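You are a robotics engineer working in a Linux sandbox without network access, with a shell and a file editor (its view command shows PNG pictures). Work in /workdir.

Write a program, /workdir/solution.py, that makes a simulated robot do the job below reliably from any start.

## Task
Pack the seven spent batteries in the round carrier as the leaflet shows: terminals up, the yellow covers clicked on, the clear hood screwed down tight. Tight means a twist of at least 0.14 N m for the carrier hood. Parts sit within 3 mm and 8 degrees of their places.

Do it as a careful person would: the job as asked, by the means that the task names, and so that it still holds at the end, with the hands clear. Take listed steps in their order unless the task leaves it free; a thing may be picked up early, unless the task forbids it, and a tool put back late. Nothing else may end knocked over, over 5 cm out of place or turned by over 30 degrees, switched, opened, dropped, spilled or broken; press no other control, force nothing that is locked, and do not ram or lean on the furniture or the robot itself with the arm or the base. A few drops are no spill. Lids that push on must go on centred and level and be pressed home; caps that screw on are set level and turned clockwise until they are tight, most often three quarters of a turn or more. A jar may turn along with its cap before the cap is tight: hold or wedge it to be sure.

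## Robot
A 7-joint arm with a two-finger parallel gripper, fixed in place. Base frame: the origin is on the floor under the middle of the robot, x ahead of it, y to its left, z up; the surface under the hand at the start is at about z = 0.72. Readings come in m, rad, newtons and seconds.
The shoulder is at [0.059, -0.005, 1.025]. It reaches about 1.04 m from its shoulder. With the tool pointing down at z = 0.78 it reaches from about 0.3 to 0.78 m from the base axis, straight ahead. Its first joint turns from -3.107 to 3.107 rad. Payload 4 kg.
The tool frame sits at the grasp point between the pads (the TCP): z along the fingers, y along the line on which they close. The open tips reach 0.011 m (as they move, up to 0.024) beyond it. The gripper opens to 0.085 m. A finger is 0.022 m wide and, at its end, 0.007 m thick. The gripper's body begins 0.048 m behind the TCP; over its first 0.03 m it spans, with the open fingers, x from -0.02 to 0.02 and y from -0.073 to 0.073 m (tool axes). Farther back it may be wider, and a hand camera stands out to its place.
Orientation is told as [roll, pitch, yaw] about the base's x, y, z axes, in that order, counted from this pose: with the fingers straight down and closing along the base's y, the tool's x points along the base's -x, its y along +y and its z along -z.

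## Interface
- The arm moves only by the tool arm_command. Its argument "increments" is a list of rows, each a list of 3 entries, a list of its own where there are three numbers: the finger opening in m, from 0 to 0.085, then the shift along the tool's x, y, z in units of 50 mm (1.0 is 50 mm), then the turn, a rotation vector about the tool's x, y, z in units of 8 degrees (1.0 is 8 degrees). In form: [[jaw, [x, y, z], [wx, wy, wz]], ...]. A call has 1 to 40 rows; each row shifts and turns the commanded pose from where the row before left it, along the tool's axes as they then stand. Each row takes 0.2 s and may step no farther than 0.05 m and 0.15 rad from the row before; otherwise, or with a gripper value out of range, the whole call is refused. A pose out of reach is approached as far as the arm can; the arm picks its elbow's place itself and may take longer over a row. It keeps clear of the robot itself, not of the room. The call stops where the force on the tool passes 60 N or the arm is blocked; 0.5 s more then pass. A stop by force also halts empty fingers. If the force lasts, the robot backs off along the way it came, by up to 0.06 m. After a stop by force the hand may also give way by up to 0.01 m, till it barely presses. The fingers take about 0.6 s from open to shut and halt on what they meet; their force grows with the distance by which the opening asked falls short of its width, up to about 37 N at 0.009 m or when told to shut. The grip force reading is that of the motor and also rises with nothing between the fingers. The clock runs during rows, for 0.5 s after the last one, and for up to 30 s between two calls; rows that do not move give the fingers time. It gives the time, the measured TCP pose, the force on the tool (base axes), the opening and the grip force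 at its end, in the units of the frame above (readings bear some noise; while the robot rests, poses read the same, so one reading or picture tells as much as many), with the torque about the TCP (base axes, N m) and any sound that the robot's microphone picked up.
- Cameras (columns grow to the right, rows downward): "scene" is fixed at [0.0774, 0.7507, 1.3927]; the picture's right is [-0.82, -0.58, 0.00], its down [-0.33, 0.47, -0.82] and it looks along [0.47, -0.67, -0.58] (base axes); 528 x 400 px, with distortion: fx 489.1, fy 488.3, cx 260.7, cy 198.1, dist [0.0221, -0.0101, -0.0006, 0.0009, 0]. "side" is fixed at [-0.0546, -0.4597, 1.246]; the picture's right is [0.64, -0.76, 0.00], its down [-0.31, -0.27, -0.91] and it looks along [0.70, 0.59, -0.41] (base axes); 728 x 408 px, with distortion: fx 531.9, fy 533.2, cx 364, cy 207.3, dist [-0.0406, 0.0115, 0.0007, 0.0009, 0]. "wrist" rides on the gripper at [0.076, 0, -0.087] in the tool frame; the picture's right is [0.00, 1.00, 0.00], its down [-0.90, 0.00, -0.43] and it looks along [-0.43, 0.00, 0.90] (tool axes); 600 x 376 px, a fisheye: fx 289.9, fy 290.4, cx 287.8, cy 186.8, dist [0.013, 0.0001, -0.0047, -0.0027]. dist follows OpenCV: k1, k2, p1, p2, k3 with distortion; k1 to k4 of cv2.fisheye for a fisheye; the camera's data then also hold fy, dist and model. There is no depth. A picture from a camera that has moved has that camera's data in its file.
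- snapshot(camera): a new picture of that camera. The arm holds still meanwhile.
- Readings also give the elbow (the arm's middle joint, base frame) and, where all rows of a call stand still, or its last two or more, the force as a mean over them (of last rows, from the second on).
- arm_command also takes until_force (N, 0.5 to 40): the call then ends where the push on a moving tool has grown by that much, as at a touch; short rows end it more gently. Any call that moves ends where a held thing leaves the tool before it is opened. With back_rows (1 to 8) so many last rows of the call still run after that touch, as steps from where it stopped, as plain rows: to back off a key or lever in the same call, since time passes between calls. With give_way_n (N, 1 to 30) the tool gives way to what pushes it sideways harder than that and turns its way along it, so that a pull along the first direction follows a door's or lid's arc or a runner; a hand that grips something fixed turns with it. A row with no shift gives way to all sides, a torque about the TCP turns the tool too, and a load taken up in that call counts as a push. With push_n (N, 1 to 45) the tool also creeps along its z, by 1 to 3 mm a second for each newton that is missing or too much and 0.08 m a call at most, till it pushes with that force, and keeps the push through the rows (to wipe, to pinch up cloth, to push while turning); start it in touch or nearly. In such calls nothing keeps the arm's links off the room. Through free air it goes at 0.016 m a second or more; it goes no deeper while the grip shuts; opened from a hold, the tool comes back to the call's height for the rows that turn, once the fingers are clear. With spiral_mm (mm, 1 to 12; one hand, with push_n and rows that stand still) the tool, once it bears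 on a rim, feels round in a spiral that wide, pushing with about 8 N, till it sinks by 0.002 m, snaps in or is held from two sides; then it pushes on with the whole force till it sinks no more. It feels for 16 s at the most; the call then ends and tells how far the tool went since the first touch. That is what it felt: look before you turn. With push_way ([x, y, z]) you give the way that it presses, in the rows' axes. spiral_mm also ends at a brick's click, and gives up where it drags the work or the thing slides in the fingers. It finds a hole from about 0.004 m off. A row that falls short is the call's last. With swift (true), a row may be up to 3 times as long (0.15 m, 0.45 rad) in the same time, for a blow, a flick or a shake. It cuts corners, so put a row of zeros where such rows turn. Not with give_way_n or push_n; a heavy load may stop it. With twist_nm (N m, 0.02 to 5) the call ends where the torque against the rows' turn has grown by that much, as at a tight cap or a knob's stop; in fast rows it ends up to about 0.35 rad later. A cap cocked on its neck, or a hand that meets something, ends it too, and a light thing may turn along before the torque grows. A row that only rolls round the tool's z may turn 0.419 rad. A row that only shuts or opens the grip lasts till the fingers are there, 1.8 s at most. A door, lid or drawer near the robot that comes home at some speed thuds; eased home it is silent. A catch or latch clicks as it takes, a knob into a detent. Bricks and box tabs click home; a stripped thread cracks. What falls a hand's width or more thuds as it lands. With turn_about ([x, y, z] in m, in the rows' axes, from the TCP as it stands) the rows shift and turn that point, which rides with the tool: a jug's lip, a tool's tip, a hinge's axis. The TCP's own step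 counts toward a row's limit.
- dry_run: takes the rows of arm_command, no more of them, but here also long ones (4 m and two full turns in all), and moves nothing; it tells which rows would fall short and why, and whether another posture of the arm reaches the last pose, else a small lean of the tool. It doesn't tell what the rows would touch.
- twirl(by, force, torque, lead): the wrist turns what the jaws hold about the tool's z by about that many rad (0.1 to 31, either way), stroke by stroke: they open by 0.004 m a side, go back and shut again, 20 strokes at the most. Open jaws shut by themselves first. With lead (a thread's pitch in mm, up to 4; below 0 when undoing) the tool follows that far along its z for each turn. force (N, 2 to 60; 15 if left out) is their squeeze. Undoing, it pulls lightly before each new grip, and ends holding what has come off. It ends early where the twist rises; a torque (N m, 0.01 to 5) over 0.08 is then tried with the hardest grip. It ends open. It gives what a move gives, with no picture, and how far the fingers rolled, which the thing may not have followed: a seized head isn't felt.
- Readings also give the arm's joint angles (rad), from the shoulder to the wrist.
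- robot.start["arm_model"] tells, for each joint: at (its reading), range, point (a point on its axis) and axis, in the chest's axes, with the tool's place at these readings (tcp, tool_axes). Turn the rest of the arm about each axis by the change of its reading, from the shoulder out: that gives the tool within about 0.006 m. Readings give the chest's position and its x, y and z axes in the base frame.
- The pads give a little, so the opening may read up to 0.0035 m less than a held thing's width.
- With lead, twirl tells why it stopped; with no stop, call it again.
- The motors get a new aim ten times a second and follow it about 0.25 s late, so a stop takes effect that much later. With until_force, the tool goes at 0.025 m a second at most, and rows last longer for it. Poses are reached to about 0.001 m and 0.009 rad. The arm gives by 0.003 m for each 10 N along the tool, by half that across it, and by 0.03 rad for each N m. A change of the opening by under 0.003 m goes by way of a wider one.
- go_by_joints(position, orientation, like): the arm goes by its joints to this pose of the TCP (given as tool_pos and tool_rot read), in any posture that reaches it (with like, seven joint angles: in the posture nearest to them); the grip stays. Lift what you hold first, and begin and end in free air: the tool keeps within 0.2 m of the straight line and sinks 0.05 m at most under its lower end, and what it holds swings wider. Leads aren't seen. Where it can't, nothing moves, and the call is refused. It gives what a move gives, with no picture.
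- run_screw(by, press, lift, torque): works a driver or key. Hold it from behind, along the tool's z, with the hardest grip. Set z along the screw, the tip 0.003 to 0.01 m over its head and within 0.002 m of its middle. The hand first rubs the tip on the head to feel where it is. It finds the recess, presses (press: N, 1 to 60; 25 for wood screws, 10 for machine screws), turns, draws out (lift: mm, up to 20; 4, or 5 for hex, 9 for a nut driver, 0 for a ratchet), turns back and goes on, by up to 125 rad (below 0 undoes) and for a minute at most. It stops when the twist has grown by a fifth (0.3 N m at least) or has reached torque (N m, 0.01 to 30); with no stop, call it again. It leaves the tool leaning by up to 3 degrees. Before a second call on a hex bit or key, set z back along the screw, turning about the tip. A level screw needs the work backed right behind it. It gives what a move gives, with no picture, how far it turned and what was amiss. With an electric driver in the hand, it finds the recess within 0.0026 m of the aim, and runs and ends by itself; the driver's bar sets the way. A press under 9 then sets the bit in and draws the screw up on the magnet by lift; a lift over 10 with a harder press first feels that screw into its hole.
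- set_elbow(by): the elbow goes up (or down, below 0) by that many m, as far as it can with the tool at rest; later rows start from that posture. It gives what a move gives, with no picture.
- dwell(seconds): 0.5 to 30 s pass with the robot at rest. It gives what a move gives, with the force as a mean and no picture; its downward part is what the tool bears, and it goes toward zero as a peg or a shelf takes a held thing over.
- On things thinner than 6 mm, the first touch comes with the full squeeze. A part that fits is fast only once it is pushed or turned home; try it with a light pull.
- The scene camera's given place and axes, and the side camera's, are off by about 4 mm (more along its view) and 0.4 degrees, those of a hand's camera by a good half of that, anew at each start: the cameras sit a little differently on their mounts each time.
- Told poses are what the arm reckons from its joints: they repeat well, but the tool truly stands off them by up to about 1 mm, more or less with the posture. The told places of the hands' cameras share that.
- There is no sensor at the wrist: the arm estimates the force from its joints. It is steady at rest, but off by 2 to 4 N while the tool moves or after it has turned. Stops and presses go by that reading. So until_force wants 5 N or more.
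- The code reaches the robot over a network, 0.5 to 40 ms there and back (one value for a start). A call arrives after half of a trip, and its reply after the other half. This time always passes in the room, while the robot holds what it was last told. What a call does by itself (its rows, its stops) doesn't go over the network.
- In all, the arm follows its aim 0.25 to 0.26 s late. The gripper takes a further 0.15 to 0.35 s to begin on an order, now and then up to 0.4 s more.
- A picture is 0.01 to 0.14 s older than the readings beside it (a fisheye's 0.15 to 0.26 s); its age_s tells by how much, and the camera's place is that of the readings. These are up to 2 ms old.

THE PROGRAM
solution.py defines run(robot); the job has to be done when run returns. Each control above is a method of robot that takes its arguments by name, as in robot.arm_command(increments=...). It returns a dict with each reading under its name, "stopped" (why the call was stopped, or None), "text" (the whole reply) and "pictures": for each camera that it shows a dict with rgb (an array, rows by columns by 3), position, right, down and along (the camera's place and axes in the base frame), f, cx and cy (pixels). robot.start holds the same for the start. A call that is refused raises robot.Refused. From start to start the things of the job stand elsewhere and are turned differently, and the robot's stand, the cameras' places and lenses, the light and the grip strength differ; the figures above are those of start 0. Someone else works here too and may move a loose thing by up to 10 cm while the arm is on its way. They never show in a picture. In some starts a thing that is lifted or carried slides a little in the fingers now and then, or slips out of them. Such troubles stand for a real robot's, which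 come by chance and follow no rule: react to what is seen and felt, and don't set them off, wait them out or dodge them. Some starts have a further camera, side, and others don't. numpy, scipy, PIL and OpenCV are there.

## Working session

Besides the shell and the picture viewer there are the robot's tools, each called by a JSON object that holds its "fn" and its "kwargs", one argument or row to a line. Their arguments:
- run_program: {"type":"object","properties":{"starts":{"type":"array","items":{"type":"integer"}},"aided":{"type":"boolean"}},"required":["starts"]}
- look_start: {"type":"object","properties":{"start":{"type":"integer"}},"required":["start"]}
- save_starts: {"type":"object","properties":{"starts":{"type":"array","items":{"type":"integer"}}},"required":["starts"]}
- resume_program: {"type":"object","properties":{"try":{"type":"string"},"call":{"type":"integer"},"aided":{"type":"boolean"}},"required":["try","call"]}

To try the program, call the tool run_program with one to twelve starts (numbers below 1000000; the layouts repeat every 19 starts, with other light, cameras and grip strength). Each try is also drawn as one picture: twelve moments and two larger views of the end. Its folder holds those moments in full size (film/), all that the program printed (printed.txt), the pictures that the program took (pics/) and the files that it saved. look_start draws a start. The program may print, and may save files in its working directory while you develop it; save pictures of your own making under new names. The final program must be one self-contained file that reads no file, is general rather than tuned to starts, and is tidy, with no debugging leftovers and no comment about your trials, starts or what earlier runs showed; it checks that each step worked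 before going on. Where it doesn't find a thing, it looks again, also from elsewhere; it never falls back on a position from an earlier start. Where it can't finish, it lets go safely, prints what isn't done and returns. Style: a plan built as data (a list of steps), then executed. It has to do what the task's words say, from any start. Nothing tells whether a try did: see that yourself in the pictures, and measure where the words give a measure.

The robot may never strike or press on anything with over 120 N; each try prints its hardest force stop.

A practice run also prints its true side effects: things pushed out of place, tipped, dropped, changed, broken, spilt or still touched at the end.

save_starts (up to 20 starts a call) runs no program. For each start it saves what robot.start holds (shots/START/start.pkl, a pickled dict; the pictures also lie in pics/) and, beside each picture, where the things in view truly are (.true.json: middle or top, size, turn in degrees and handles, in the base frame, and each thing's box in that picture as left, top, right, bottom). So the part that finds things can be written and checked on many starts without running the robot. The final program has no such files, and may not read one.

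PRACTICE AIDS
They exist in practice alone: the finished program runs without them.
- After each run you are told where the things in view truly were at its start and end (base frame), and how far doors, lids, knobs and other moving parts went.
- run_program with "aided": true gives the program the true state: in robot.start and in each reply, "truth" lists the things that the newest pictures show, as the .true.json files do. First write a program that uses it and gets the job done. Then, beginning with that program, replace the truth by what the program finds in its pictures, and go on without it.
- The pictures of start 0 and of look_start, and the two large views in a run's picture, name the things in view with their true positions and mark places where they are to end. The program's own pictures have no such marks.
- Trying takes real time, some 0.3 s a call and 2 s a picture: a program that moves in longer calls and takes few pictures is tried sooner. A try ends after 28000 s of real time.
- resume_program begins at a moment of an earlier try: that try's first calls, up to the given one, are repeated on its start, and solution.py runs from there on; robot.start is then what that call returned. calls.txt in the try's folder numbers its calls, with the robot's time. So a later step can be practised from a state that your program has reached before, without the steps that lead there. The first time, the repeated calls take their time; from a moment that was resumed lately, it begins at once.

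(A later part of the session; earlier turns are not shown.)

View /workdir/v/m_wrist0.png

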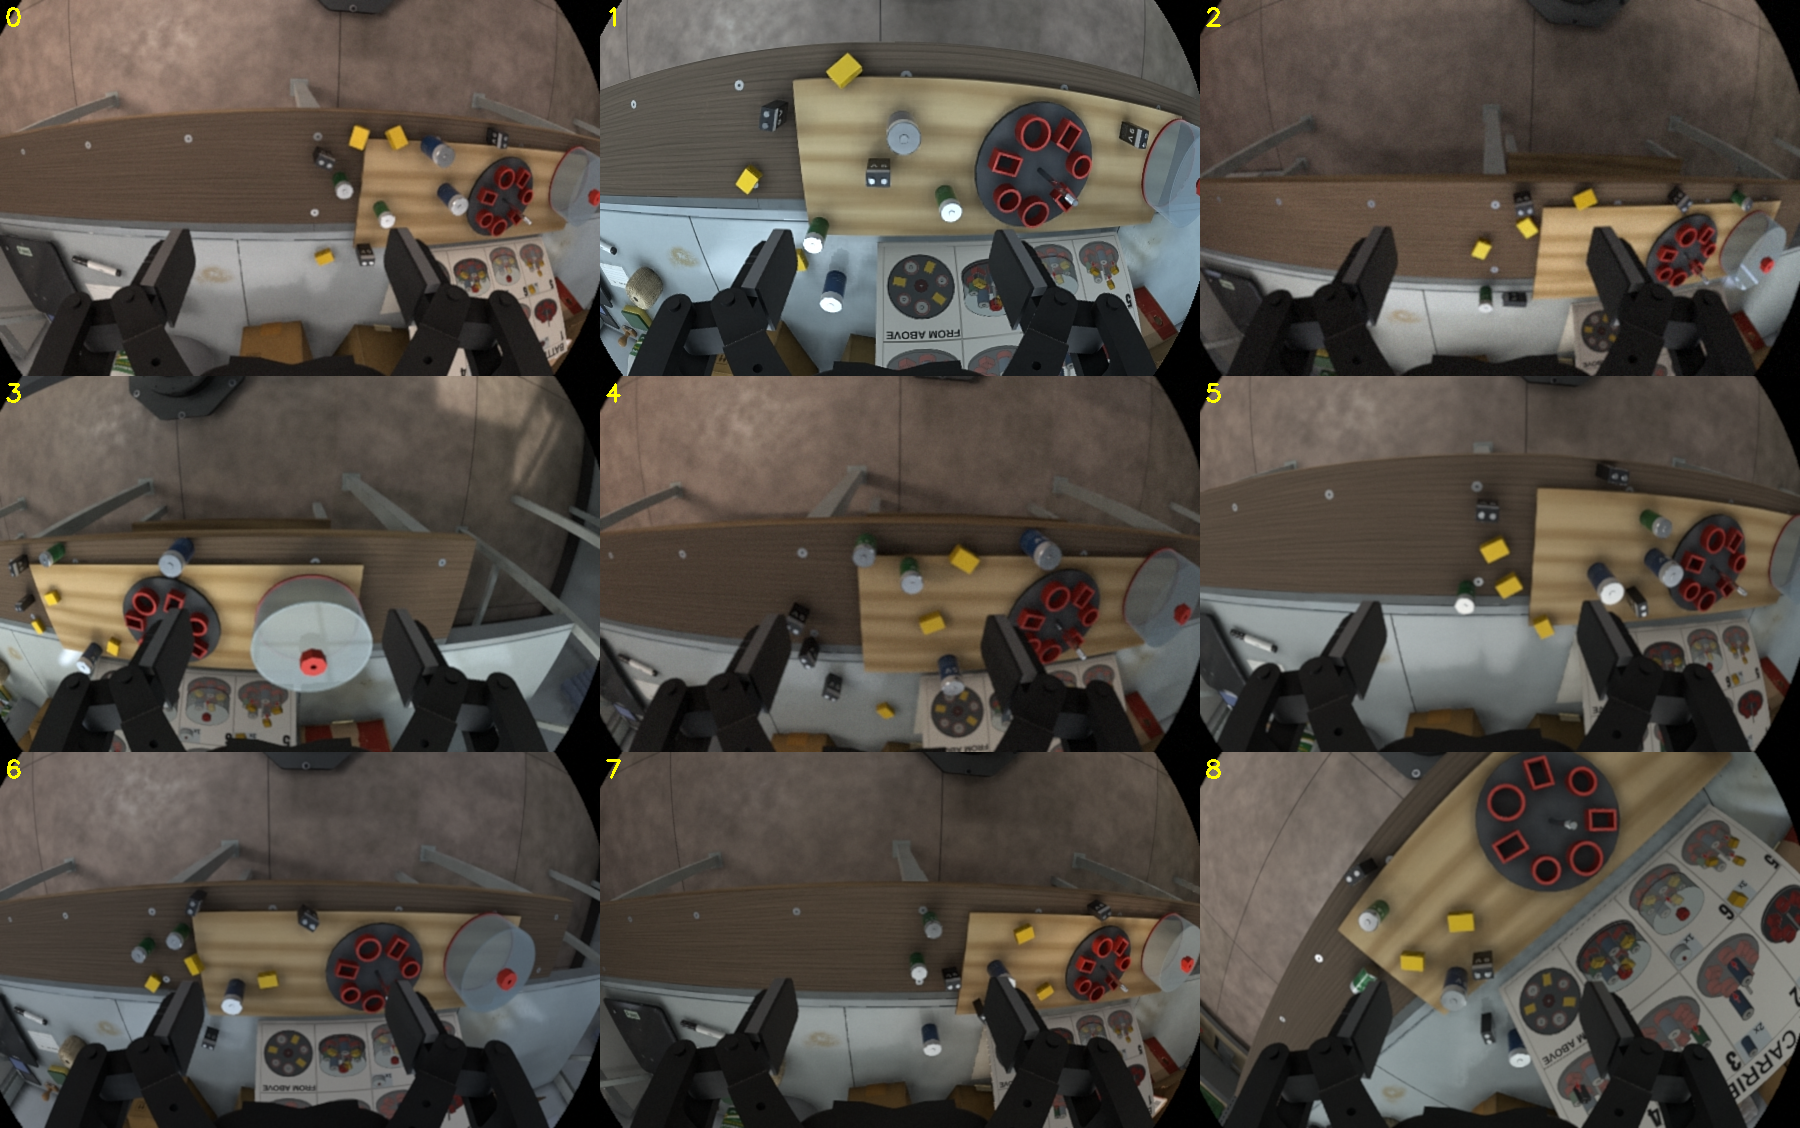

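View /workdir/v/m_side0.png

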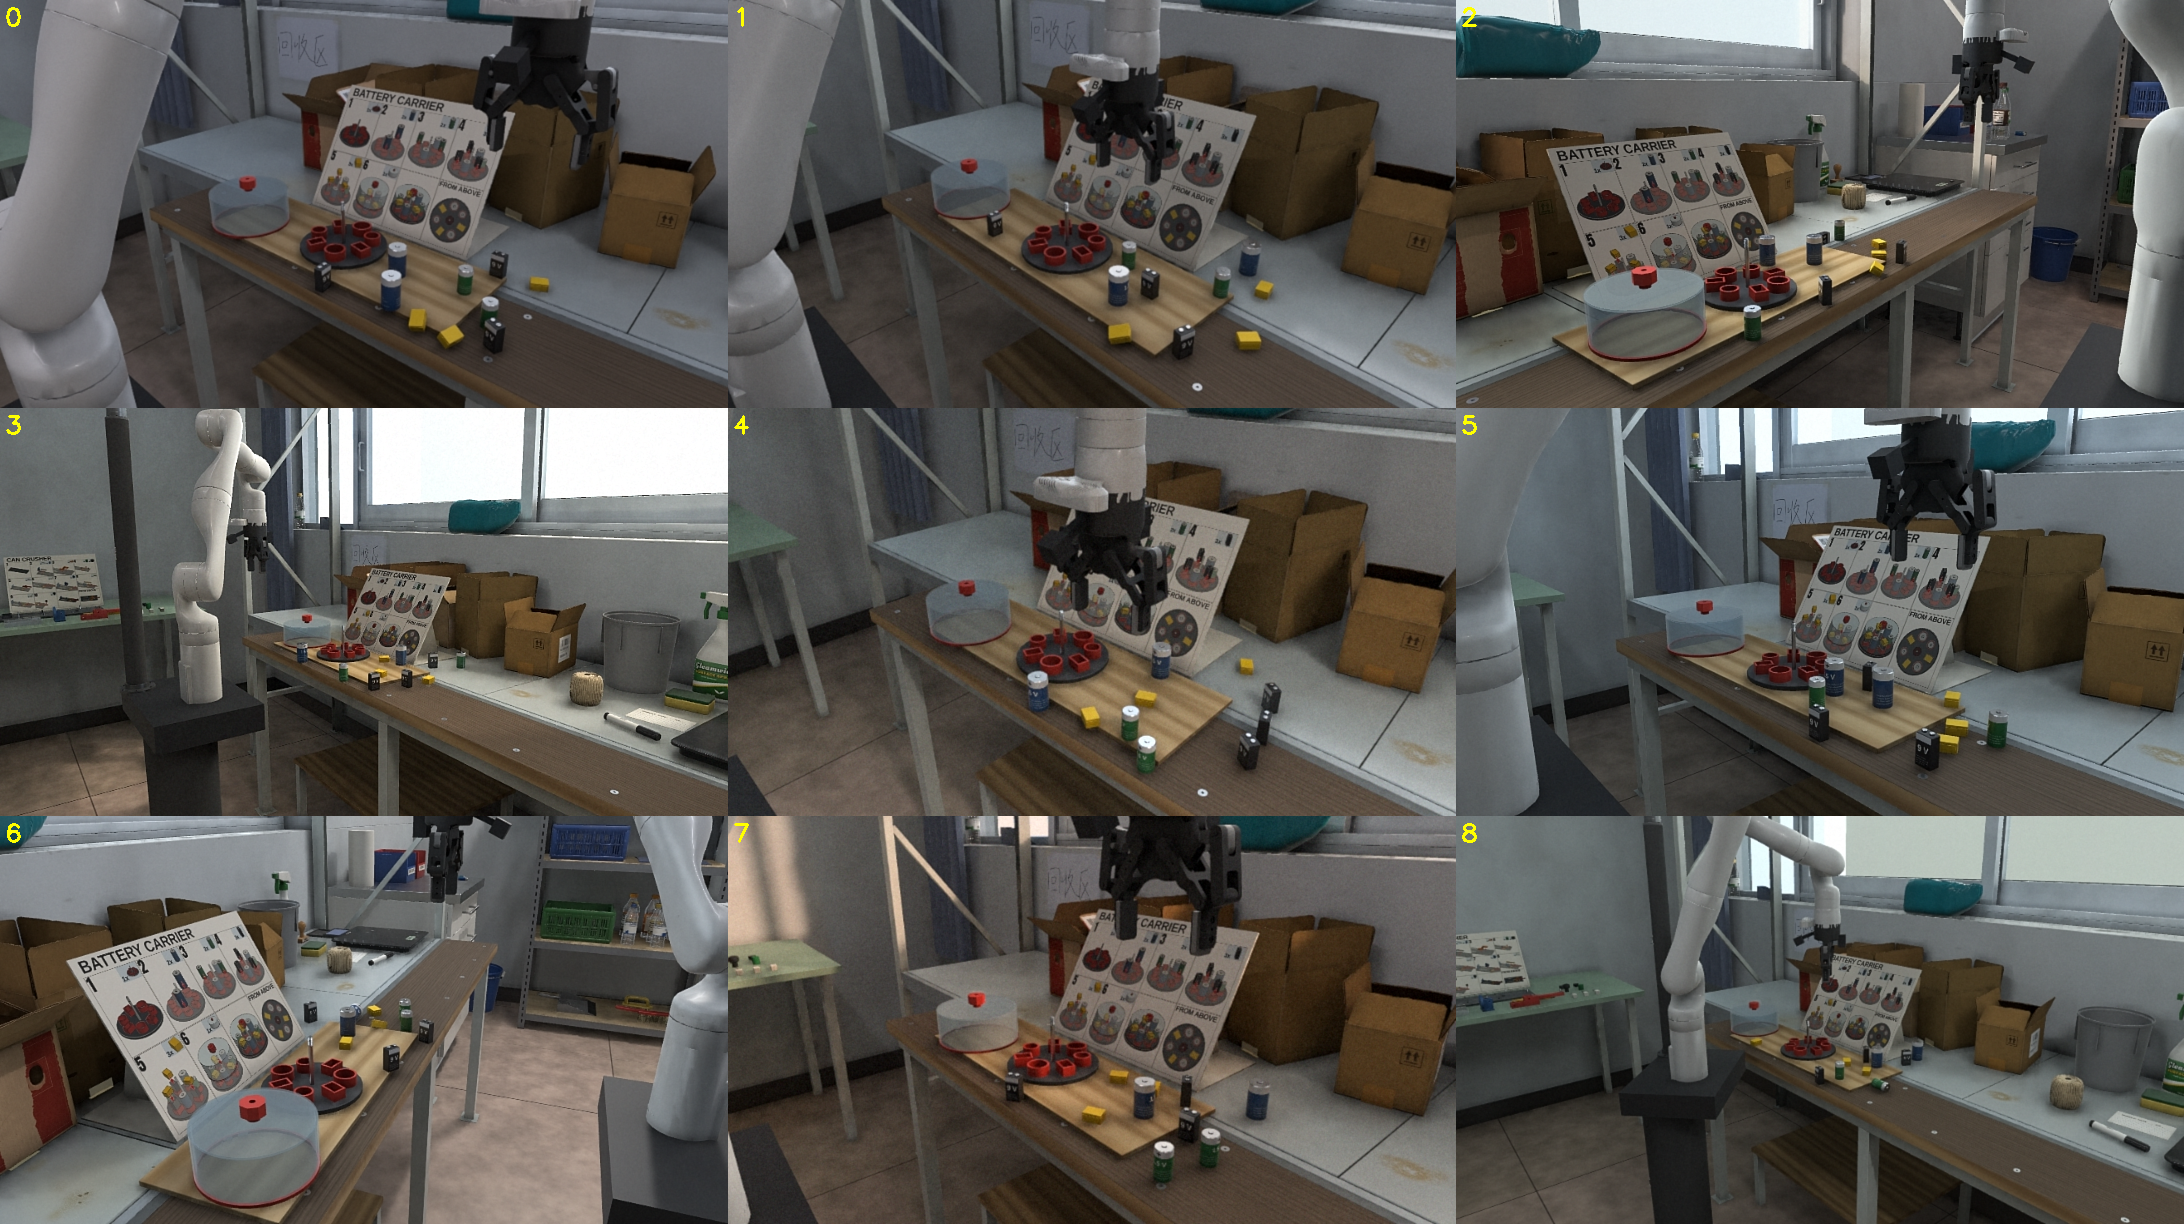

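```bash
cd /workdir; cat > solution.py <<'E'
import numpy as np, pickle, time
from scipy.spatial.transform import Rotation as Rot
R0=np.diag([-1.,1,-1])
def rmat(rpy): return Rot.from_euler('xyz',rpy).as_matrix()@R0
def rpy(R): return Rot.from_matrix(R@R0).as_euler('xyz')
class A:
    def __init__(s,r):
        s.r=r; s.last=r.start; s.p=np.array(r.start['tool_pos']); s.R=rmat(r.start['tool_rot']); s.jaw=0.085
    def go(s,p,R,jaw=None,**k):
        if jaw is not None: s.jaw=jaw
        p=np.array(p,float)
        rv=Rot.from_matrix(s.R.T@R).as_rotvec()
        n=int(max(1,np.ceil(np.linalg.norm(p-s.p)/0.04),np.ceil(np.linalg.norm(rv)/0.14)))
        rows=[];Rc=s.R.copy()
        for i in range(n):
            rows.append([s.jaw,(Rc.T@(p-s.p)/n/0.05).tolist(),(rv/n/np.radians(8)).tolist()])
            Rc=Rc@Rot.from_rotvec(rv/n).as_matrix()
        o=s.r.arm_command(increments=rows,**k)
        s.p=p;s.R=R;s.last=o
        print('go',p,rpy(R).round(3),'->',o['tool_pos'],o['tool_rot'],o['stopped'],list(o.get('pictures',{})),o['joint angles'],o['t'])
        return o
def run(robot):
    a=A(robot)
    print(robot.start['truth'])
    print([x for x in dir(robot) if not x.startswith('_')])
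    c=np.array([0.635,0.18])
    shots=[]
    def snap():
        o=robot.snapshot(camera='wrist'); shots.append(o); return o
    o=a.go([0.55,0.18,1.05],rmat([0,0,0])); print(o['text']); print(o.keys())
    print(snap()['text'])
    a.go([0.70,0.18,0.98],rmat([0,-0.75,0]));snap()
    a.go([0.75,0.28,0.93],rmat([0,-0.6,0]));snap()
    a.go([0.75,0.08,0.93],rmat([0,-0.6,0]));snap()
    a.go([0.72,0.28,0.87],rmat([0,-0.6,0]));snap()
    a.go([0.72,0.08,0.87],rmat([0,-0.6,0]));snap()
    a.go([0.66,0.18,0.9],rmat([0,0,0]));snap()
    a.go([0.64,0.18,0.86],rmat([0,0,0]));snap()
    a.go([0.6,0.42,0.9],rmat([0,0,0]));snap()
    a.go([0.6,-0.05,0.9],rmat([0,0,0]));snap()
    a.go([0.53,-0.1,0.82],rmat([0,0,0]));snap()
    a.go([0.53,-0.17,0.80],rmat([0,0,0]));snap()
    pickle.dump(shots,open('shots.pkl','wb'))
E
```

```text
(no output)
```

{"fn": "run_program", "kwargs": {
  "starts": [0],
  "aided": true
}}

```text
start 0: the program ran to its end; ended at 23 s after 24 calls; force stops 0; side effects: none; picture: runs/002_start0/film.png
truly, at the start (base frame, m): large battery middle [0.536, -0.015, 0.76], turned 144.0 degrees; block battery middle [0.557, -0.193, 0.744], turned 67.0 degrees; medium battery middle [0.601, -0.161, 0.745], turned 98.0 degrees; block battery middle [0.511, 0.117, 0.744], turned -174.0 degrees; large battery middle [0.62, 0.035, 0.76], turned -174.0 degrees; block battery middle [0.736, -0.108, 0.753], turned 89.0 degrees; medium battery middle [0.65, -0.088, 0.754], turned 54.0 degrees; terminal cover middle [0.757, -0.178, 0.728], turned -64.0 degrees; terminal cover middle [0.525, -0.078, 0.735], turned 27.0 degrees; terminal cover middle [0.527, -0.137, 0.732], turned 167.0 degrees; carrier hood middle [0.595, 0.421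, 0.779], turned -165.0 degrees
truly, at the end (base frame, m): large battery middle [0.536, -0.015, 0.76], turned 144.0 degrees; block battery middle [0.557, -0.193, 0.744], turned 67.0 degrees; medium battery middle [0.601, -0.161, 0.745], turned 98.0 degrees; block battery middle [0.511, 0.117, 0.744], turned -174.0 degrees; large battery middle [0.62, 0.035, 0.76], turned -174.0 degrees; block battery middle [0.736, -0.108, 0.753], turned 89.0 degrees; medium battery middle [0.65, -0.088, 0.754], turned 54.0 degrees; terminal cover middle [0.757, -0.178, 0.728], turned -64.0 degrees; terminal cover middle [0.525, -0.078, 0.735], turned 27.0 degrees; terminal cover middle [0.527, -0.137, 0.732], turned 167.0 degrees; carrier hood middle [0.595, 0.421, 0.779], turned -165.0 degrees; small carton middle [0.968, -0.286, 0.788], turned -78.0 degrees; small carton tape length middle [0.966, -0.286, 0.738], turned to -90.0 degrees (shut 0.0, open 165.0)
truly, parts that move: green-marked carton top front flap turns from 90 (shut) to 0 (open) degrees: -1 at the start, -1 to -1 on the way, -1 at the end; plain carton top front flap turns from 90 (shut) to 0 (open) degrees: 2 at the start, 2 to 2 on the way, 2 at the end; red carton top front flap turns from 90 (shut) to 0 (open) degrees: -52.8 at the start, -52.8 to -52.8 on the way, -52.8 at the end; small carton top front flap turns from 90 (shut) to 0 (open) degrees: 48.2 at the start, 48.2 to 48.2 on the way, 48.2 at the end; small carton tape length turns from 0 (shut) to 165 (open) degrees: -90 at the start, -90 to -90 on the way, -90 at the end
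'foot_top_z': [0.729, 0.829]}]
['Refused', 'start']
go [0.55 0.18 1.05] [0. 0. 0.] -> [0.5515, 0.178, 1.0508] [0.0, 0.0, 0.0] None [] [0.873, 0.672, 1.091, 1.169, -0.586, 1.613, -3.06] 3.5
t: 3.5
tool_pos: [0.5515, 0.178, 1.0508]
tool_rot: [0.0, 0.0, 0.0]
wrist_force: [-1.2, 1.9, 2.1]
wrist_torque: [-0.27, -0.17, 0.15]
grip_width: 0.0851
finger_force: 0.0
joint angles: [0.873, 0.672, 1.091, 1.169, -0.586, 1.613, -3.06]
elbow: [0.2379, 0.1978, 1.3511]
joints allow a turn about the tool's z of: [0.175, -6.283]
chest position: [-0.0001, -0.0, 1.0246]
chest axes: [[1.0, 0.0, 0.0], [0.0, 1.0, 0.0], [0.0, 0.0, 1.0]]
dict_keys(['stopped', 'text', 't', 'tool_pos', 'tool_rot', 'wrist_force', 'wrist_torque', 'grip_width', 'finger_force', 'joint angles', 'elbow', "joints allow a turn about the tool's z of", 'chest position', 'chest axes', 'truth', 'pictures'])
taken
go [0.7  0.18 0.98] [ 0.   -0.75  0.  ] -> [0.7006, 0.1795, 0.9802] [-0.002, -0.752, -0.002] None [] [1.108, 0.812, 1.248, 1.698, -1.236, 0.565, -2.534] 6.0
go [0.75 0.28 0.93] [ 0.  -0.6  0. ] -> [0.7506, 0.2805, 0.9305] [-0.003, -0.599, 0.002] None [] [1.014, 1.07, 1.255, 1.229, -1.066, 0.88, -3.007] 8.1
go [0.75 0.08 0.93] [ 0.  -0.6  0. ] -> [0.7511, 0.0794, 0.93] [-0.003, -0.599, 0.002] None [] [0.744, 0.899, 1.133, 1.51, -1.225, 0.771, -2.435] 10.3
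go [0.72 0.28 0.87] [ 0.  -0.6  0. ] -> [0.7201, 0.2795, 0.8696] [-0.007, -0.599, 0.0] None [] [1.08, 1.103, 1.197, 1.412, -1.168, 0.73, -2.899] 12.0
go [0.72 0.08 0.87] [ 0.  -0.6  0. ] -> [0.7199, 0.0796, 0.8701] [0.0, -0.599, 0.002] None [] [0.75, 0.909, 1.031, 1.686, -1.419, 0.627, -2.204] 13.6
go [0.66 0.18 0.9 ] [0. 0. 0.] -> [0.6606, 0.1787, 0.9] [-0.002, -0.002, -0.002] None [] [0.695, 1.059, 1.145, 0.993, -0.916, 1.534, -2.971] 15.2
go [0.64 0.18 0.86] [0. 0. 0.] -> [0.6399, 0.1797, 0.8596] [0.004, 0.0, -0.002] None [] [0.752, 1.07, 1.126, 1.155, -0.932, 1.419, -2.904] 16.1
go [0.6  0.42 0.9 ] [0. 0. 0.] -> [0.6198, 0.2991, 0.88] [0.002, 0.0, 0.0] None [] [0.929, 1.367, 1.792, 0.981, -1.522, 1.868, -3.06] 17.9
go [ 0.6  -0.05  0.9 ] [0. 0. 0.] -> [0.6203, -0.1715, 0.8796] [0.007, 0.002, 0.002] None [] [0.253, 1.267, 1.641, 1.23, -1.307, 1.74, -2.129] 20.8
go [ 0.53 -0.1   0.82] [0. 0. 0.] -> [0.5509, -0.2216, 0.7996] [0.002, -0.002, -0.002] None [] [0.225, 1.363, 1.593, 1.52, -1.367, 1.604, -1.841] 22.1
go [ 0.53 -0.17  0.8 ] [0. 0. 0.] -> [0.5504, -0.2917, 0.7791] [0.007, 0.002, 0.0] None [] [0.056, 1.4, 1.553, 1.388, -1.398, 1.592, -1.81] 23.0
```

```bash
cd /workdir; ls runs/002_start0 runs/002_start0/pics; cat runs/002_start0/calls.txt | cut -c1-200 | head; python3 -c "
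import pickle,cv2,numpy as np
s=pickle.load(open('runs/002_start0/shots.pkl','rb'))
print(s[0].keys())
ims=[o['pictures']['wrist']['rgb'][::-1,::-1,::-1] for o in s]
cv2.imwrite('v/a.png',np.vstack([np.hstack(ims[i:i+3]) for i in range(0,12,3)]))
"
```

```text
runs/002_start0:
calls.txt
film
film.png
pics
printed.txt
shots.pkl
solution.py

runs/002_start0/pics:
000_scene.json
000_scene.png
000_side.json
000_side.png
000_wrist.json
000_wrist.png
002_wrist.json
002_wrist.png
005_wrist.json
005_wrist.png
007_wrist.json
007_wrist.png
009_wrist.json
009_wrist.png
012_wrist.json
012_wrist.png
014_wrist.json
014_wrist.png
016_wrist.json
016_wrist.png
018_wrist.json
018_wrist.png
021_wrist.json
021_wrist.png
023_wrist.json
023_wrist.png
025_wrist.json
025_wrist.png
028_wrist.json
028_wrist.png
1 3.5 s arm_command
2 3.5 s snapshot
3 6.0 s arm_command
4 6.0 s snapshot
5 8.1 s arm_command
6 8.1 s snapshot
7 10.3 s arm_command
8 10.3 s snapshot
9 12.0 s arm_command
10 12.0 s snapshot
dict_keys(['stopped', 'text', 'taken', 'truth', 'pictures'])
```

View /workdir/v/a.png

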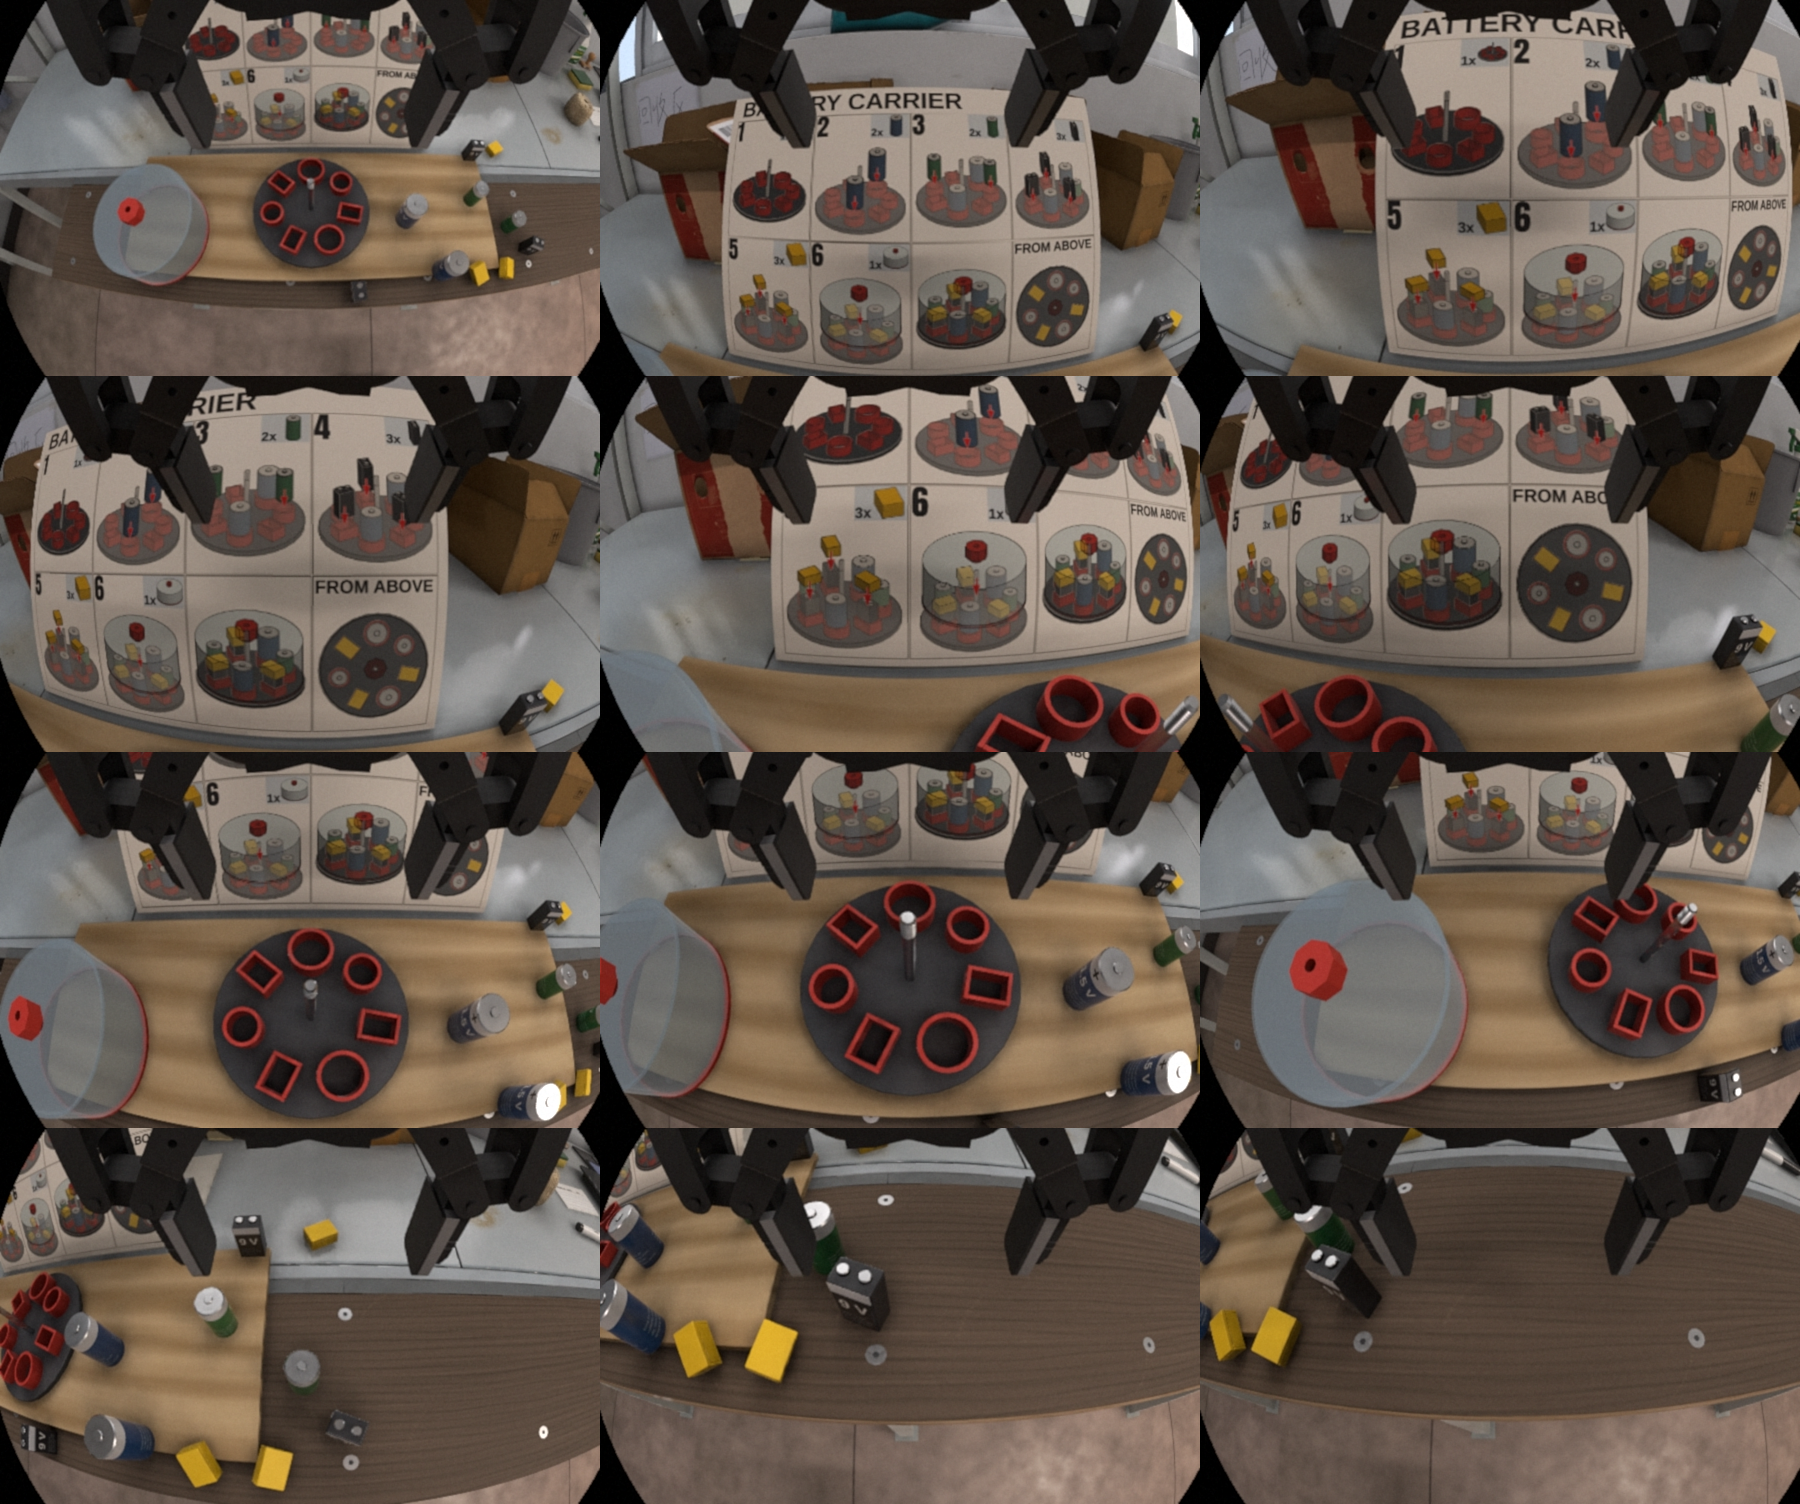

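```bash
cd /workdir; python3 -c "
import pickle,cv2,numpy as np
s=pickle.load(open('runs/002_start0/shots.pkl','rb'))
ims=[o['pictures']['wrist']['rgb'][::-1,::-1,::-1] for o in s]
z=lambda i,x,y,w,h,k:cv2.resize(ims[i][y:y+h,x:x+w],None,fx=k,fy=k,interpolation=cv2.INTER_CUBIC)
a=np.hstack([z(4,170,100,300,190,3),z(5,170,100,300,190,3)])
b=np.hstack([z(2,170,20,300,190,3),z(3,170,20,300,190,3)])
c=np.hstack([z(7,180,120,300,230,3),z(8,30,120,300,230,3)])
cv2.imwrite('v/a.png',np.vstack([a,b,c]))
for o in s: print([t['name'] for t in o['truth']])
print(s[7]['truth'])
"
```

```text
['large battery', 'block battery', 'medium battery', 'block battery', 'large battery', 'block battery', 'medium battery', 'terminal cover', 'terminal cover', 'terminal cover', 'carrier hood', 'battery carrier', 'battery board', 'leaflet']
['large battery', 'block battery', 'medium battery', 'block battery', 'large battery', 'block battery', 'medium battery', 'terminal cover', 'terminal cover', 'terminal cover', 'carrier hood', 'leaflet', 'battery carrier', 'battery board', 'green-marked carton top front flap', 'green-marked carton']
['large battery', 'block battery', 'medium battery', 'block battery', 'large battery', 'block battery', 'medium battery', 'terminal cover', 'terminal cover', 'terminal cover', 'carrier hood', 'leaflet', 'green-marked carton top front flap', 'battery carrier', 'battery board', 'green-marked carton']
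['large battery', 'block battery', 'medium battery', 'block battery', 'large battery', 'block battery', 'medium battery', 'terminal cover', 'terminal cover', 'terminal cover', 'carrier hood', 'leaflet', 'battery carrier', 'battery board', 'plain carton top front flap', 'plain carton']
['large battery', 'block battery', 'medium battery', 'block battery', 'large battery', 'block battery', 'medium battery', 'terminal cover', 'terminal cover', 'terminal cover', 'carrier hood', 'leaflet', 'battery carrier', 'battery board', 'green-marked carton', 'green-marked carton top front flap']
['large battery', 'block battery', 'medium battery', 'block battery', 'large battery', 'block battery', 'medium battery', 'terminal cover', 'terminal cover', 'terminal cover', 'carrier hood', 'leaflet', 'battery carrier', 'battery board', 'plain carton', 'plain carton top front flap']
['large battery', 'block battery', 'medium battery', 'block battery', 'large battery', 'block battery', 'medium battery', 'terminal cover', 'terminal cover', 'terminal cover', 'carrier hood', 'battery carrier', 'battery board', 'leaflet', 'green-marked carton top front flap', 'green-marked carton']
['large battery', 'block battery', 'medium battery', 'block battery', 'large battery', 'block battery', 'medium battery', 'terminal cover', 'terminal cover', 'terminal cover', 'carrier hood', 'battery carrier', 'battery board', 'leaflet', 'green-marked carton', 'green-marked carton top front flap']
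['large battery', 'block battery', 'medium battery', 'block battery', 'large battery', 'block battery', 'medium battery', 'terminal cover', 'terminal cover', 'terminal cover', 'carrier hood', 'battery carrier', 'battery board', 'leaflet', 'red carton top front flap', 'green-marked carton']
['large battery', 'block battery', 'medium battery', 'block battery', 'large battery', 'block battery', 'medium battery', 'terminal cover', 'terminal cover', 'terminal cover', 'carrier hood', 'small carton', 'battery carrier', 'battery board', 'small carton top front flap', 'small carton tape length']
['large battery', 'block battery', 'medium battery', 'block battery', 'large battery', 'block battery', 'medium battery', 'terminal cover', 'terminal cover', 'terminal cover', 'carrier hood', 'battery carrier', 'battery board', 'small carton', 'small carton tape length']
['large battery', 'block battery', 'medium battery', 'block battery', 'large battery', 'block battery', 'medium battery', 'terminal cover', 'terminal cover', 'terminal cover', 'carrier hood', 'small carton', 'small carton tape length']
[{'name': 'large battery', 'centre': [0.536, -0.015, 0.76], 'size': [0.033, 0.033, 0.062], 'yaw': 144.0, 'tilt': 0, 'foot_top_z': [0.729, 0.79]}, {'name': 'block battery', 'centre': [0.557, -0.193, 0.744], 'size': [0.026, 0.018, 0.048], 'yaw': 67.0, 'tilt': 0, 'foot_top_z': [0.72, 0.768]}, {'name': 'medium battery', 'centre': [0.601, -0.161, 0.745], 'size': [0.026, 0.026, 0.05], 'yaw': 98.0, 'tilt': 0, 'foot_top_z': [0.72, 0.77]}, {'name': 'block battery', 'centre': [0.511, 0.117, 0.744], 'size': [0.026, 0.018, 0.048], 'yaw': -174.0, 'tilt': 0, 'foot_top_z': [0.72, 0.768]}, {'name': 'large battery', 'centre': [0.62, 0.035, 0.76], 'size': [0.033, 0.033, 0.062], 'yaw': -174.0, 'tilt': 0, 'foot_top_z':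 [0.729, 0.79]}, {'name': 'block battery', 'centre': [0.736, -0.108, 0.753], 'size': [0.026, 0.018, 0.048], 'yaw': 89.0, 'tilt': 0, 'foot_top_z': [0.729, 0.777]}, {'name': 'medium battery', 'centre': [0.65, -0.088, 0.754], 'size': [0.026, 0.026, 0.05], 'yaw': 54.0, 'tilt': 0, 'foot_top_z': [0.729, 0.779]}, {'name': 'terminal cover', 'centre': [0.757, -0.178, 0.728], 'size': [0.031, 0.022, 0.016], 'yaw': -64.0, 'tilt': 0, 'foot_top_z': [0.72, 0.736]}, {'name': 'terminal cover', 'centre': [0.525, -0.078, 0.735], 'size': [0.031, 0.022, 0.016], 'yaw': 27.0, 'tilt': 26, 'foot_top_z': [0.72, 0.751]}, {'name': 'terminal cover', 'centre': [0.527, -0.137, 0.732], 'size': [0.031, 0.022, 0.016], 'yaw': 167.0, 'tilt': 25, 'foot_top_z': [0.72, 0.744]}, {'name': 'carrier hood', 'centre': [0.595, 0.421, 0.779], 'size': [0.169, 0.169, 0.1], 'yaw': -165.0, 'tilt': 0, 'foot_top_z': [0.729, 0.829]}, {'name': 'battery carrier', 'centre': [0.635, 0.18, 0.779], 'size': [0.176, 0.176, 0.1], 'yaw': -90.0, 'tilt': 0, 'foot_top_z': [0.729, 0.829]}, {'name': 'battery board', 'centre': [0.635, 0.18, 0.724], 'size': [0.61, 0.21, 0.009], 'yaw': -90.0, 'tilt': 0, 'foot_top_z': [0.72, 0.729]}, {'name': 'leaflet', 'centre': [0.85, 0.18, 0.853], 'size': [0.42, 0.193, 0.265], 'yaw': -90.0, 'tilt': 0, 'foot_top_z': [0.72, 0.985]}, {'name': 'green-marked carton', 'centre': [0.983, 0.311, 0.821], 'size': [0.153, 0.003, 0.192], 'yaw': -93.0, 'tilt': 0, 'foot_top_z': [0.725, 0.917]}, {'name': 'green-marked carton top front flap', 'centre': [0.983, 0.311, 0.956], 'handles': [[0.982, 0.311, 0.982]], 'moves': 'turns', 'axis': [0.06, 1.0, 0.0], 'pivot': [0.983, 0.311, 0.917], 'now': -1.0, 'shut_open': [90.0, 0.0]}]
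```

View /workdir/v/a.png

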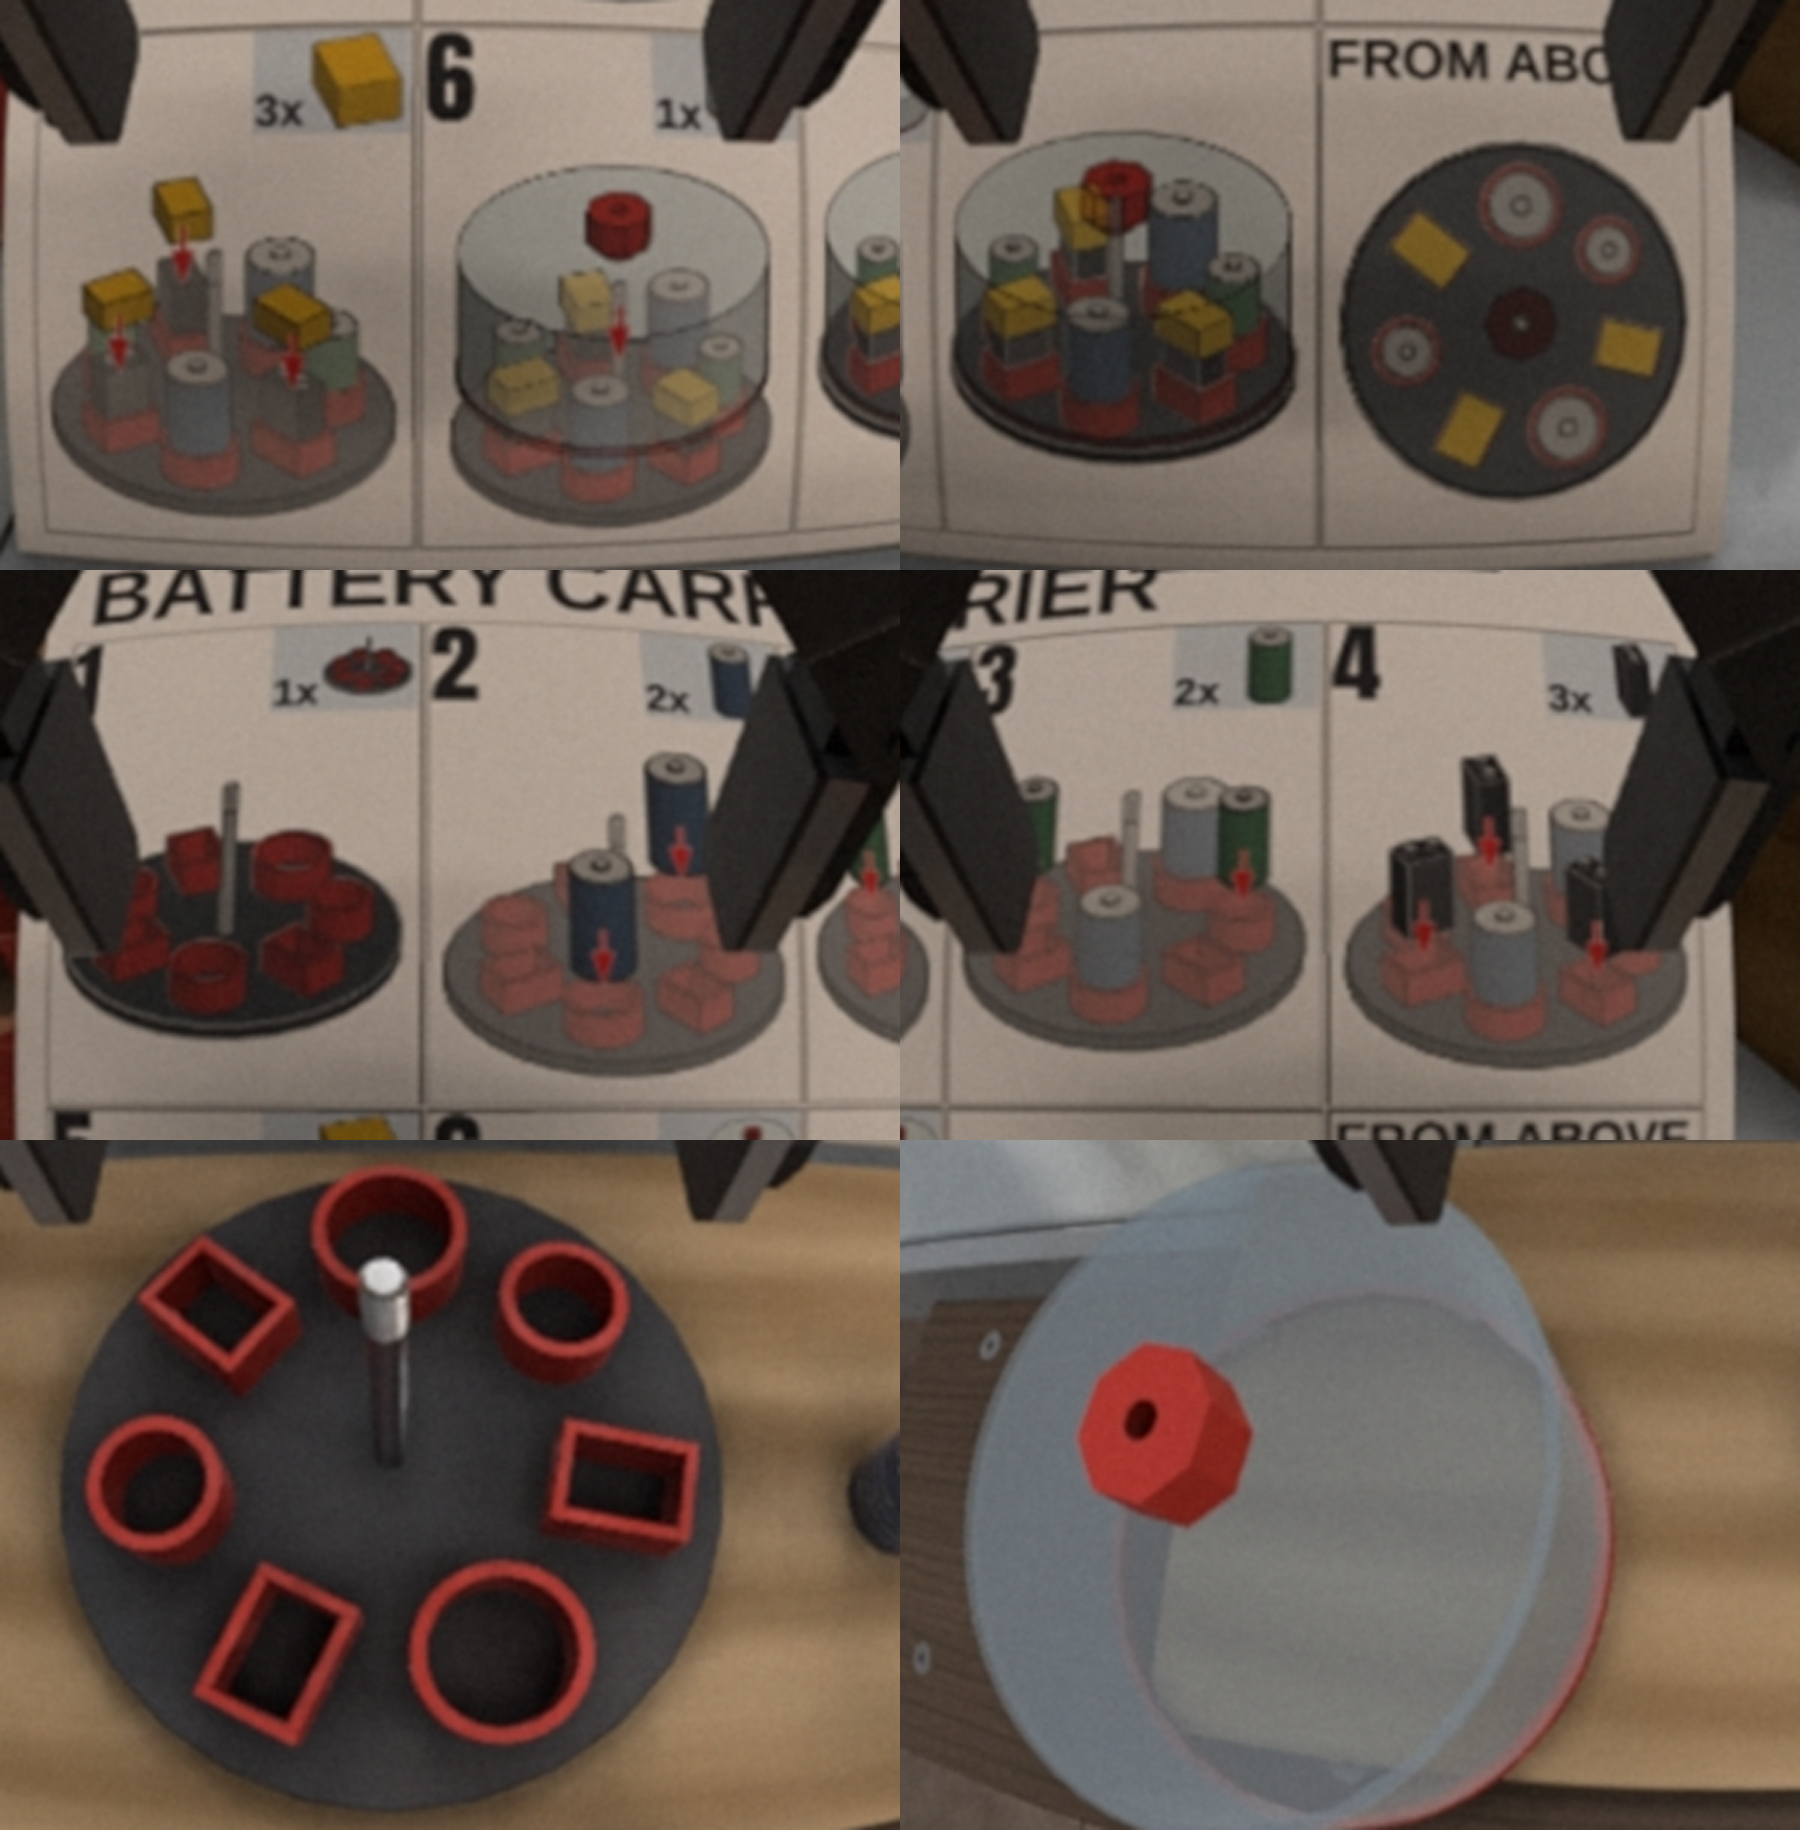

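{"fn": "look_start", "kwargs": {
  "start": 1
}}

```text
t: 0.0
tool_pos: [0.5318, -0.1129, 0.9712]
tool_rot: [0.0, -0.002, 0.0]
wrist_force: [0.0, 0.0, 0.0]
wrist_torque: [0.0, 0.0, 0.0]
grip_width: 0.0852
finger_force: 0.0
joint angles: [0.22, 0.543, 0.735, 1.497, -0.374, 1.244, -2.576]
elbow: [0.2769, 0.041, 1.3828]
chest position: [0.0001, 0.0, 1.0249]
chest axes: [[1.0, -0.0002, 0.0], [0.0002, 1.0, 0.0], [0.0, 0.0, 1.0]]
pictures: runs/003_start1/pics/000_scene.png, runs/003_start1/pics/000_wrist.png, runs/003_start1/pics/000_side.png
```

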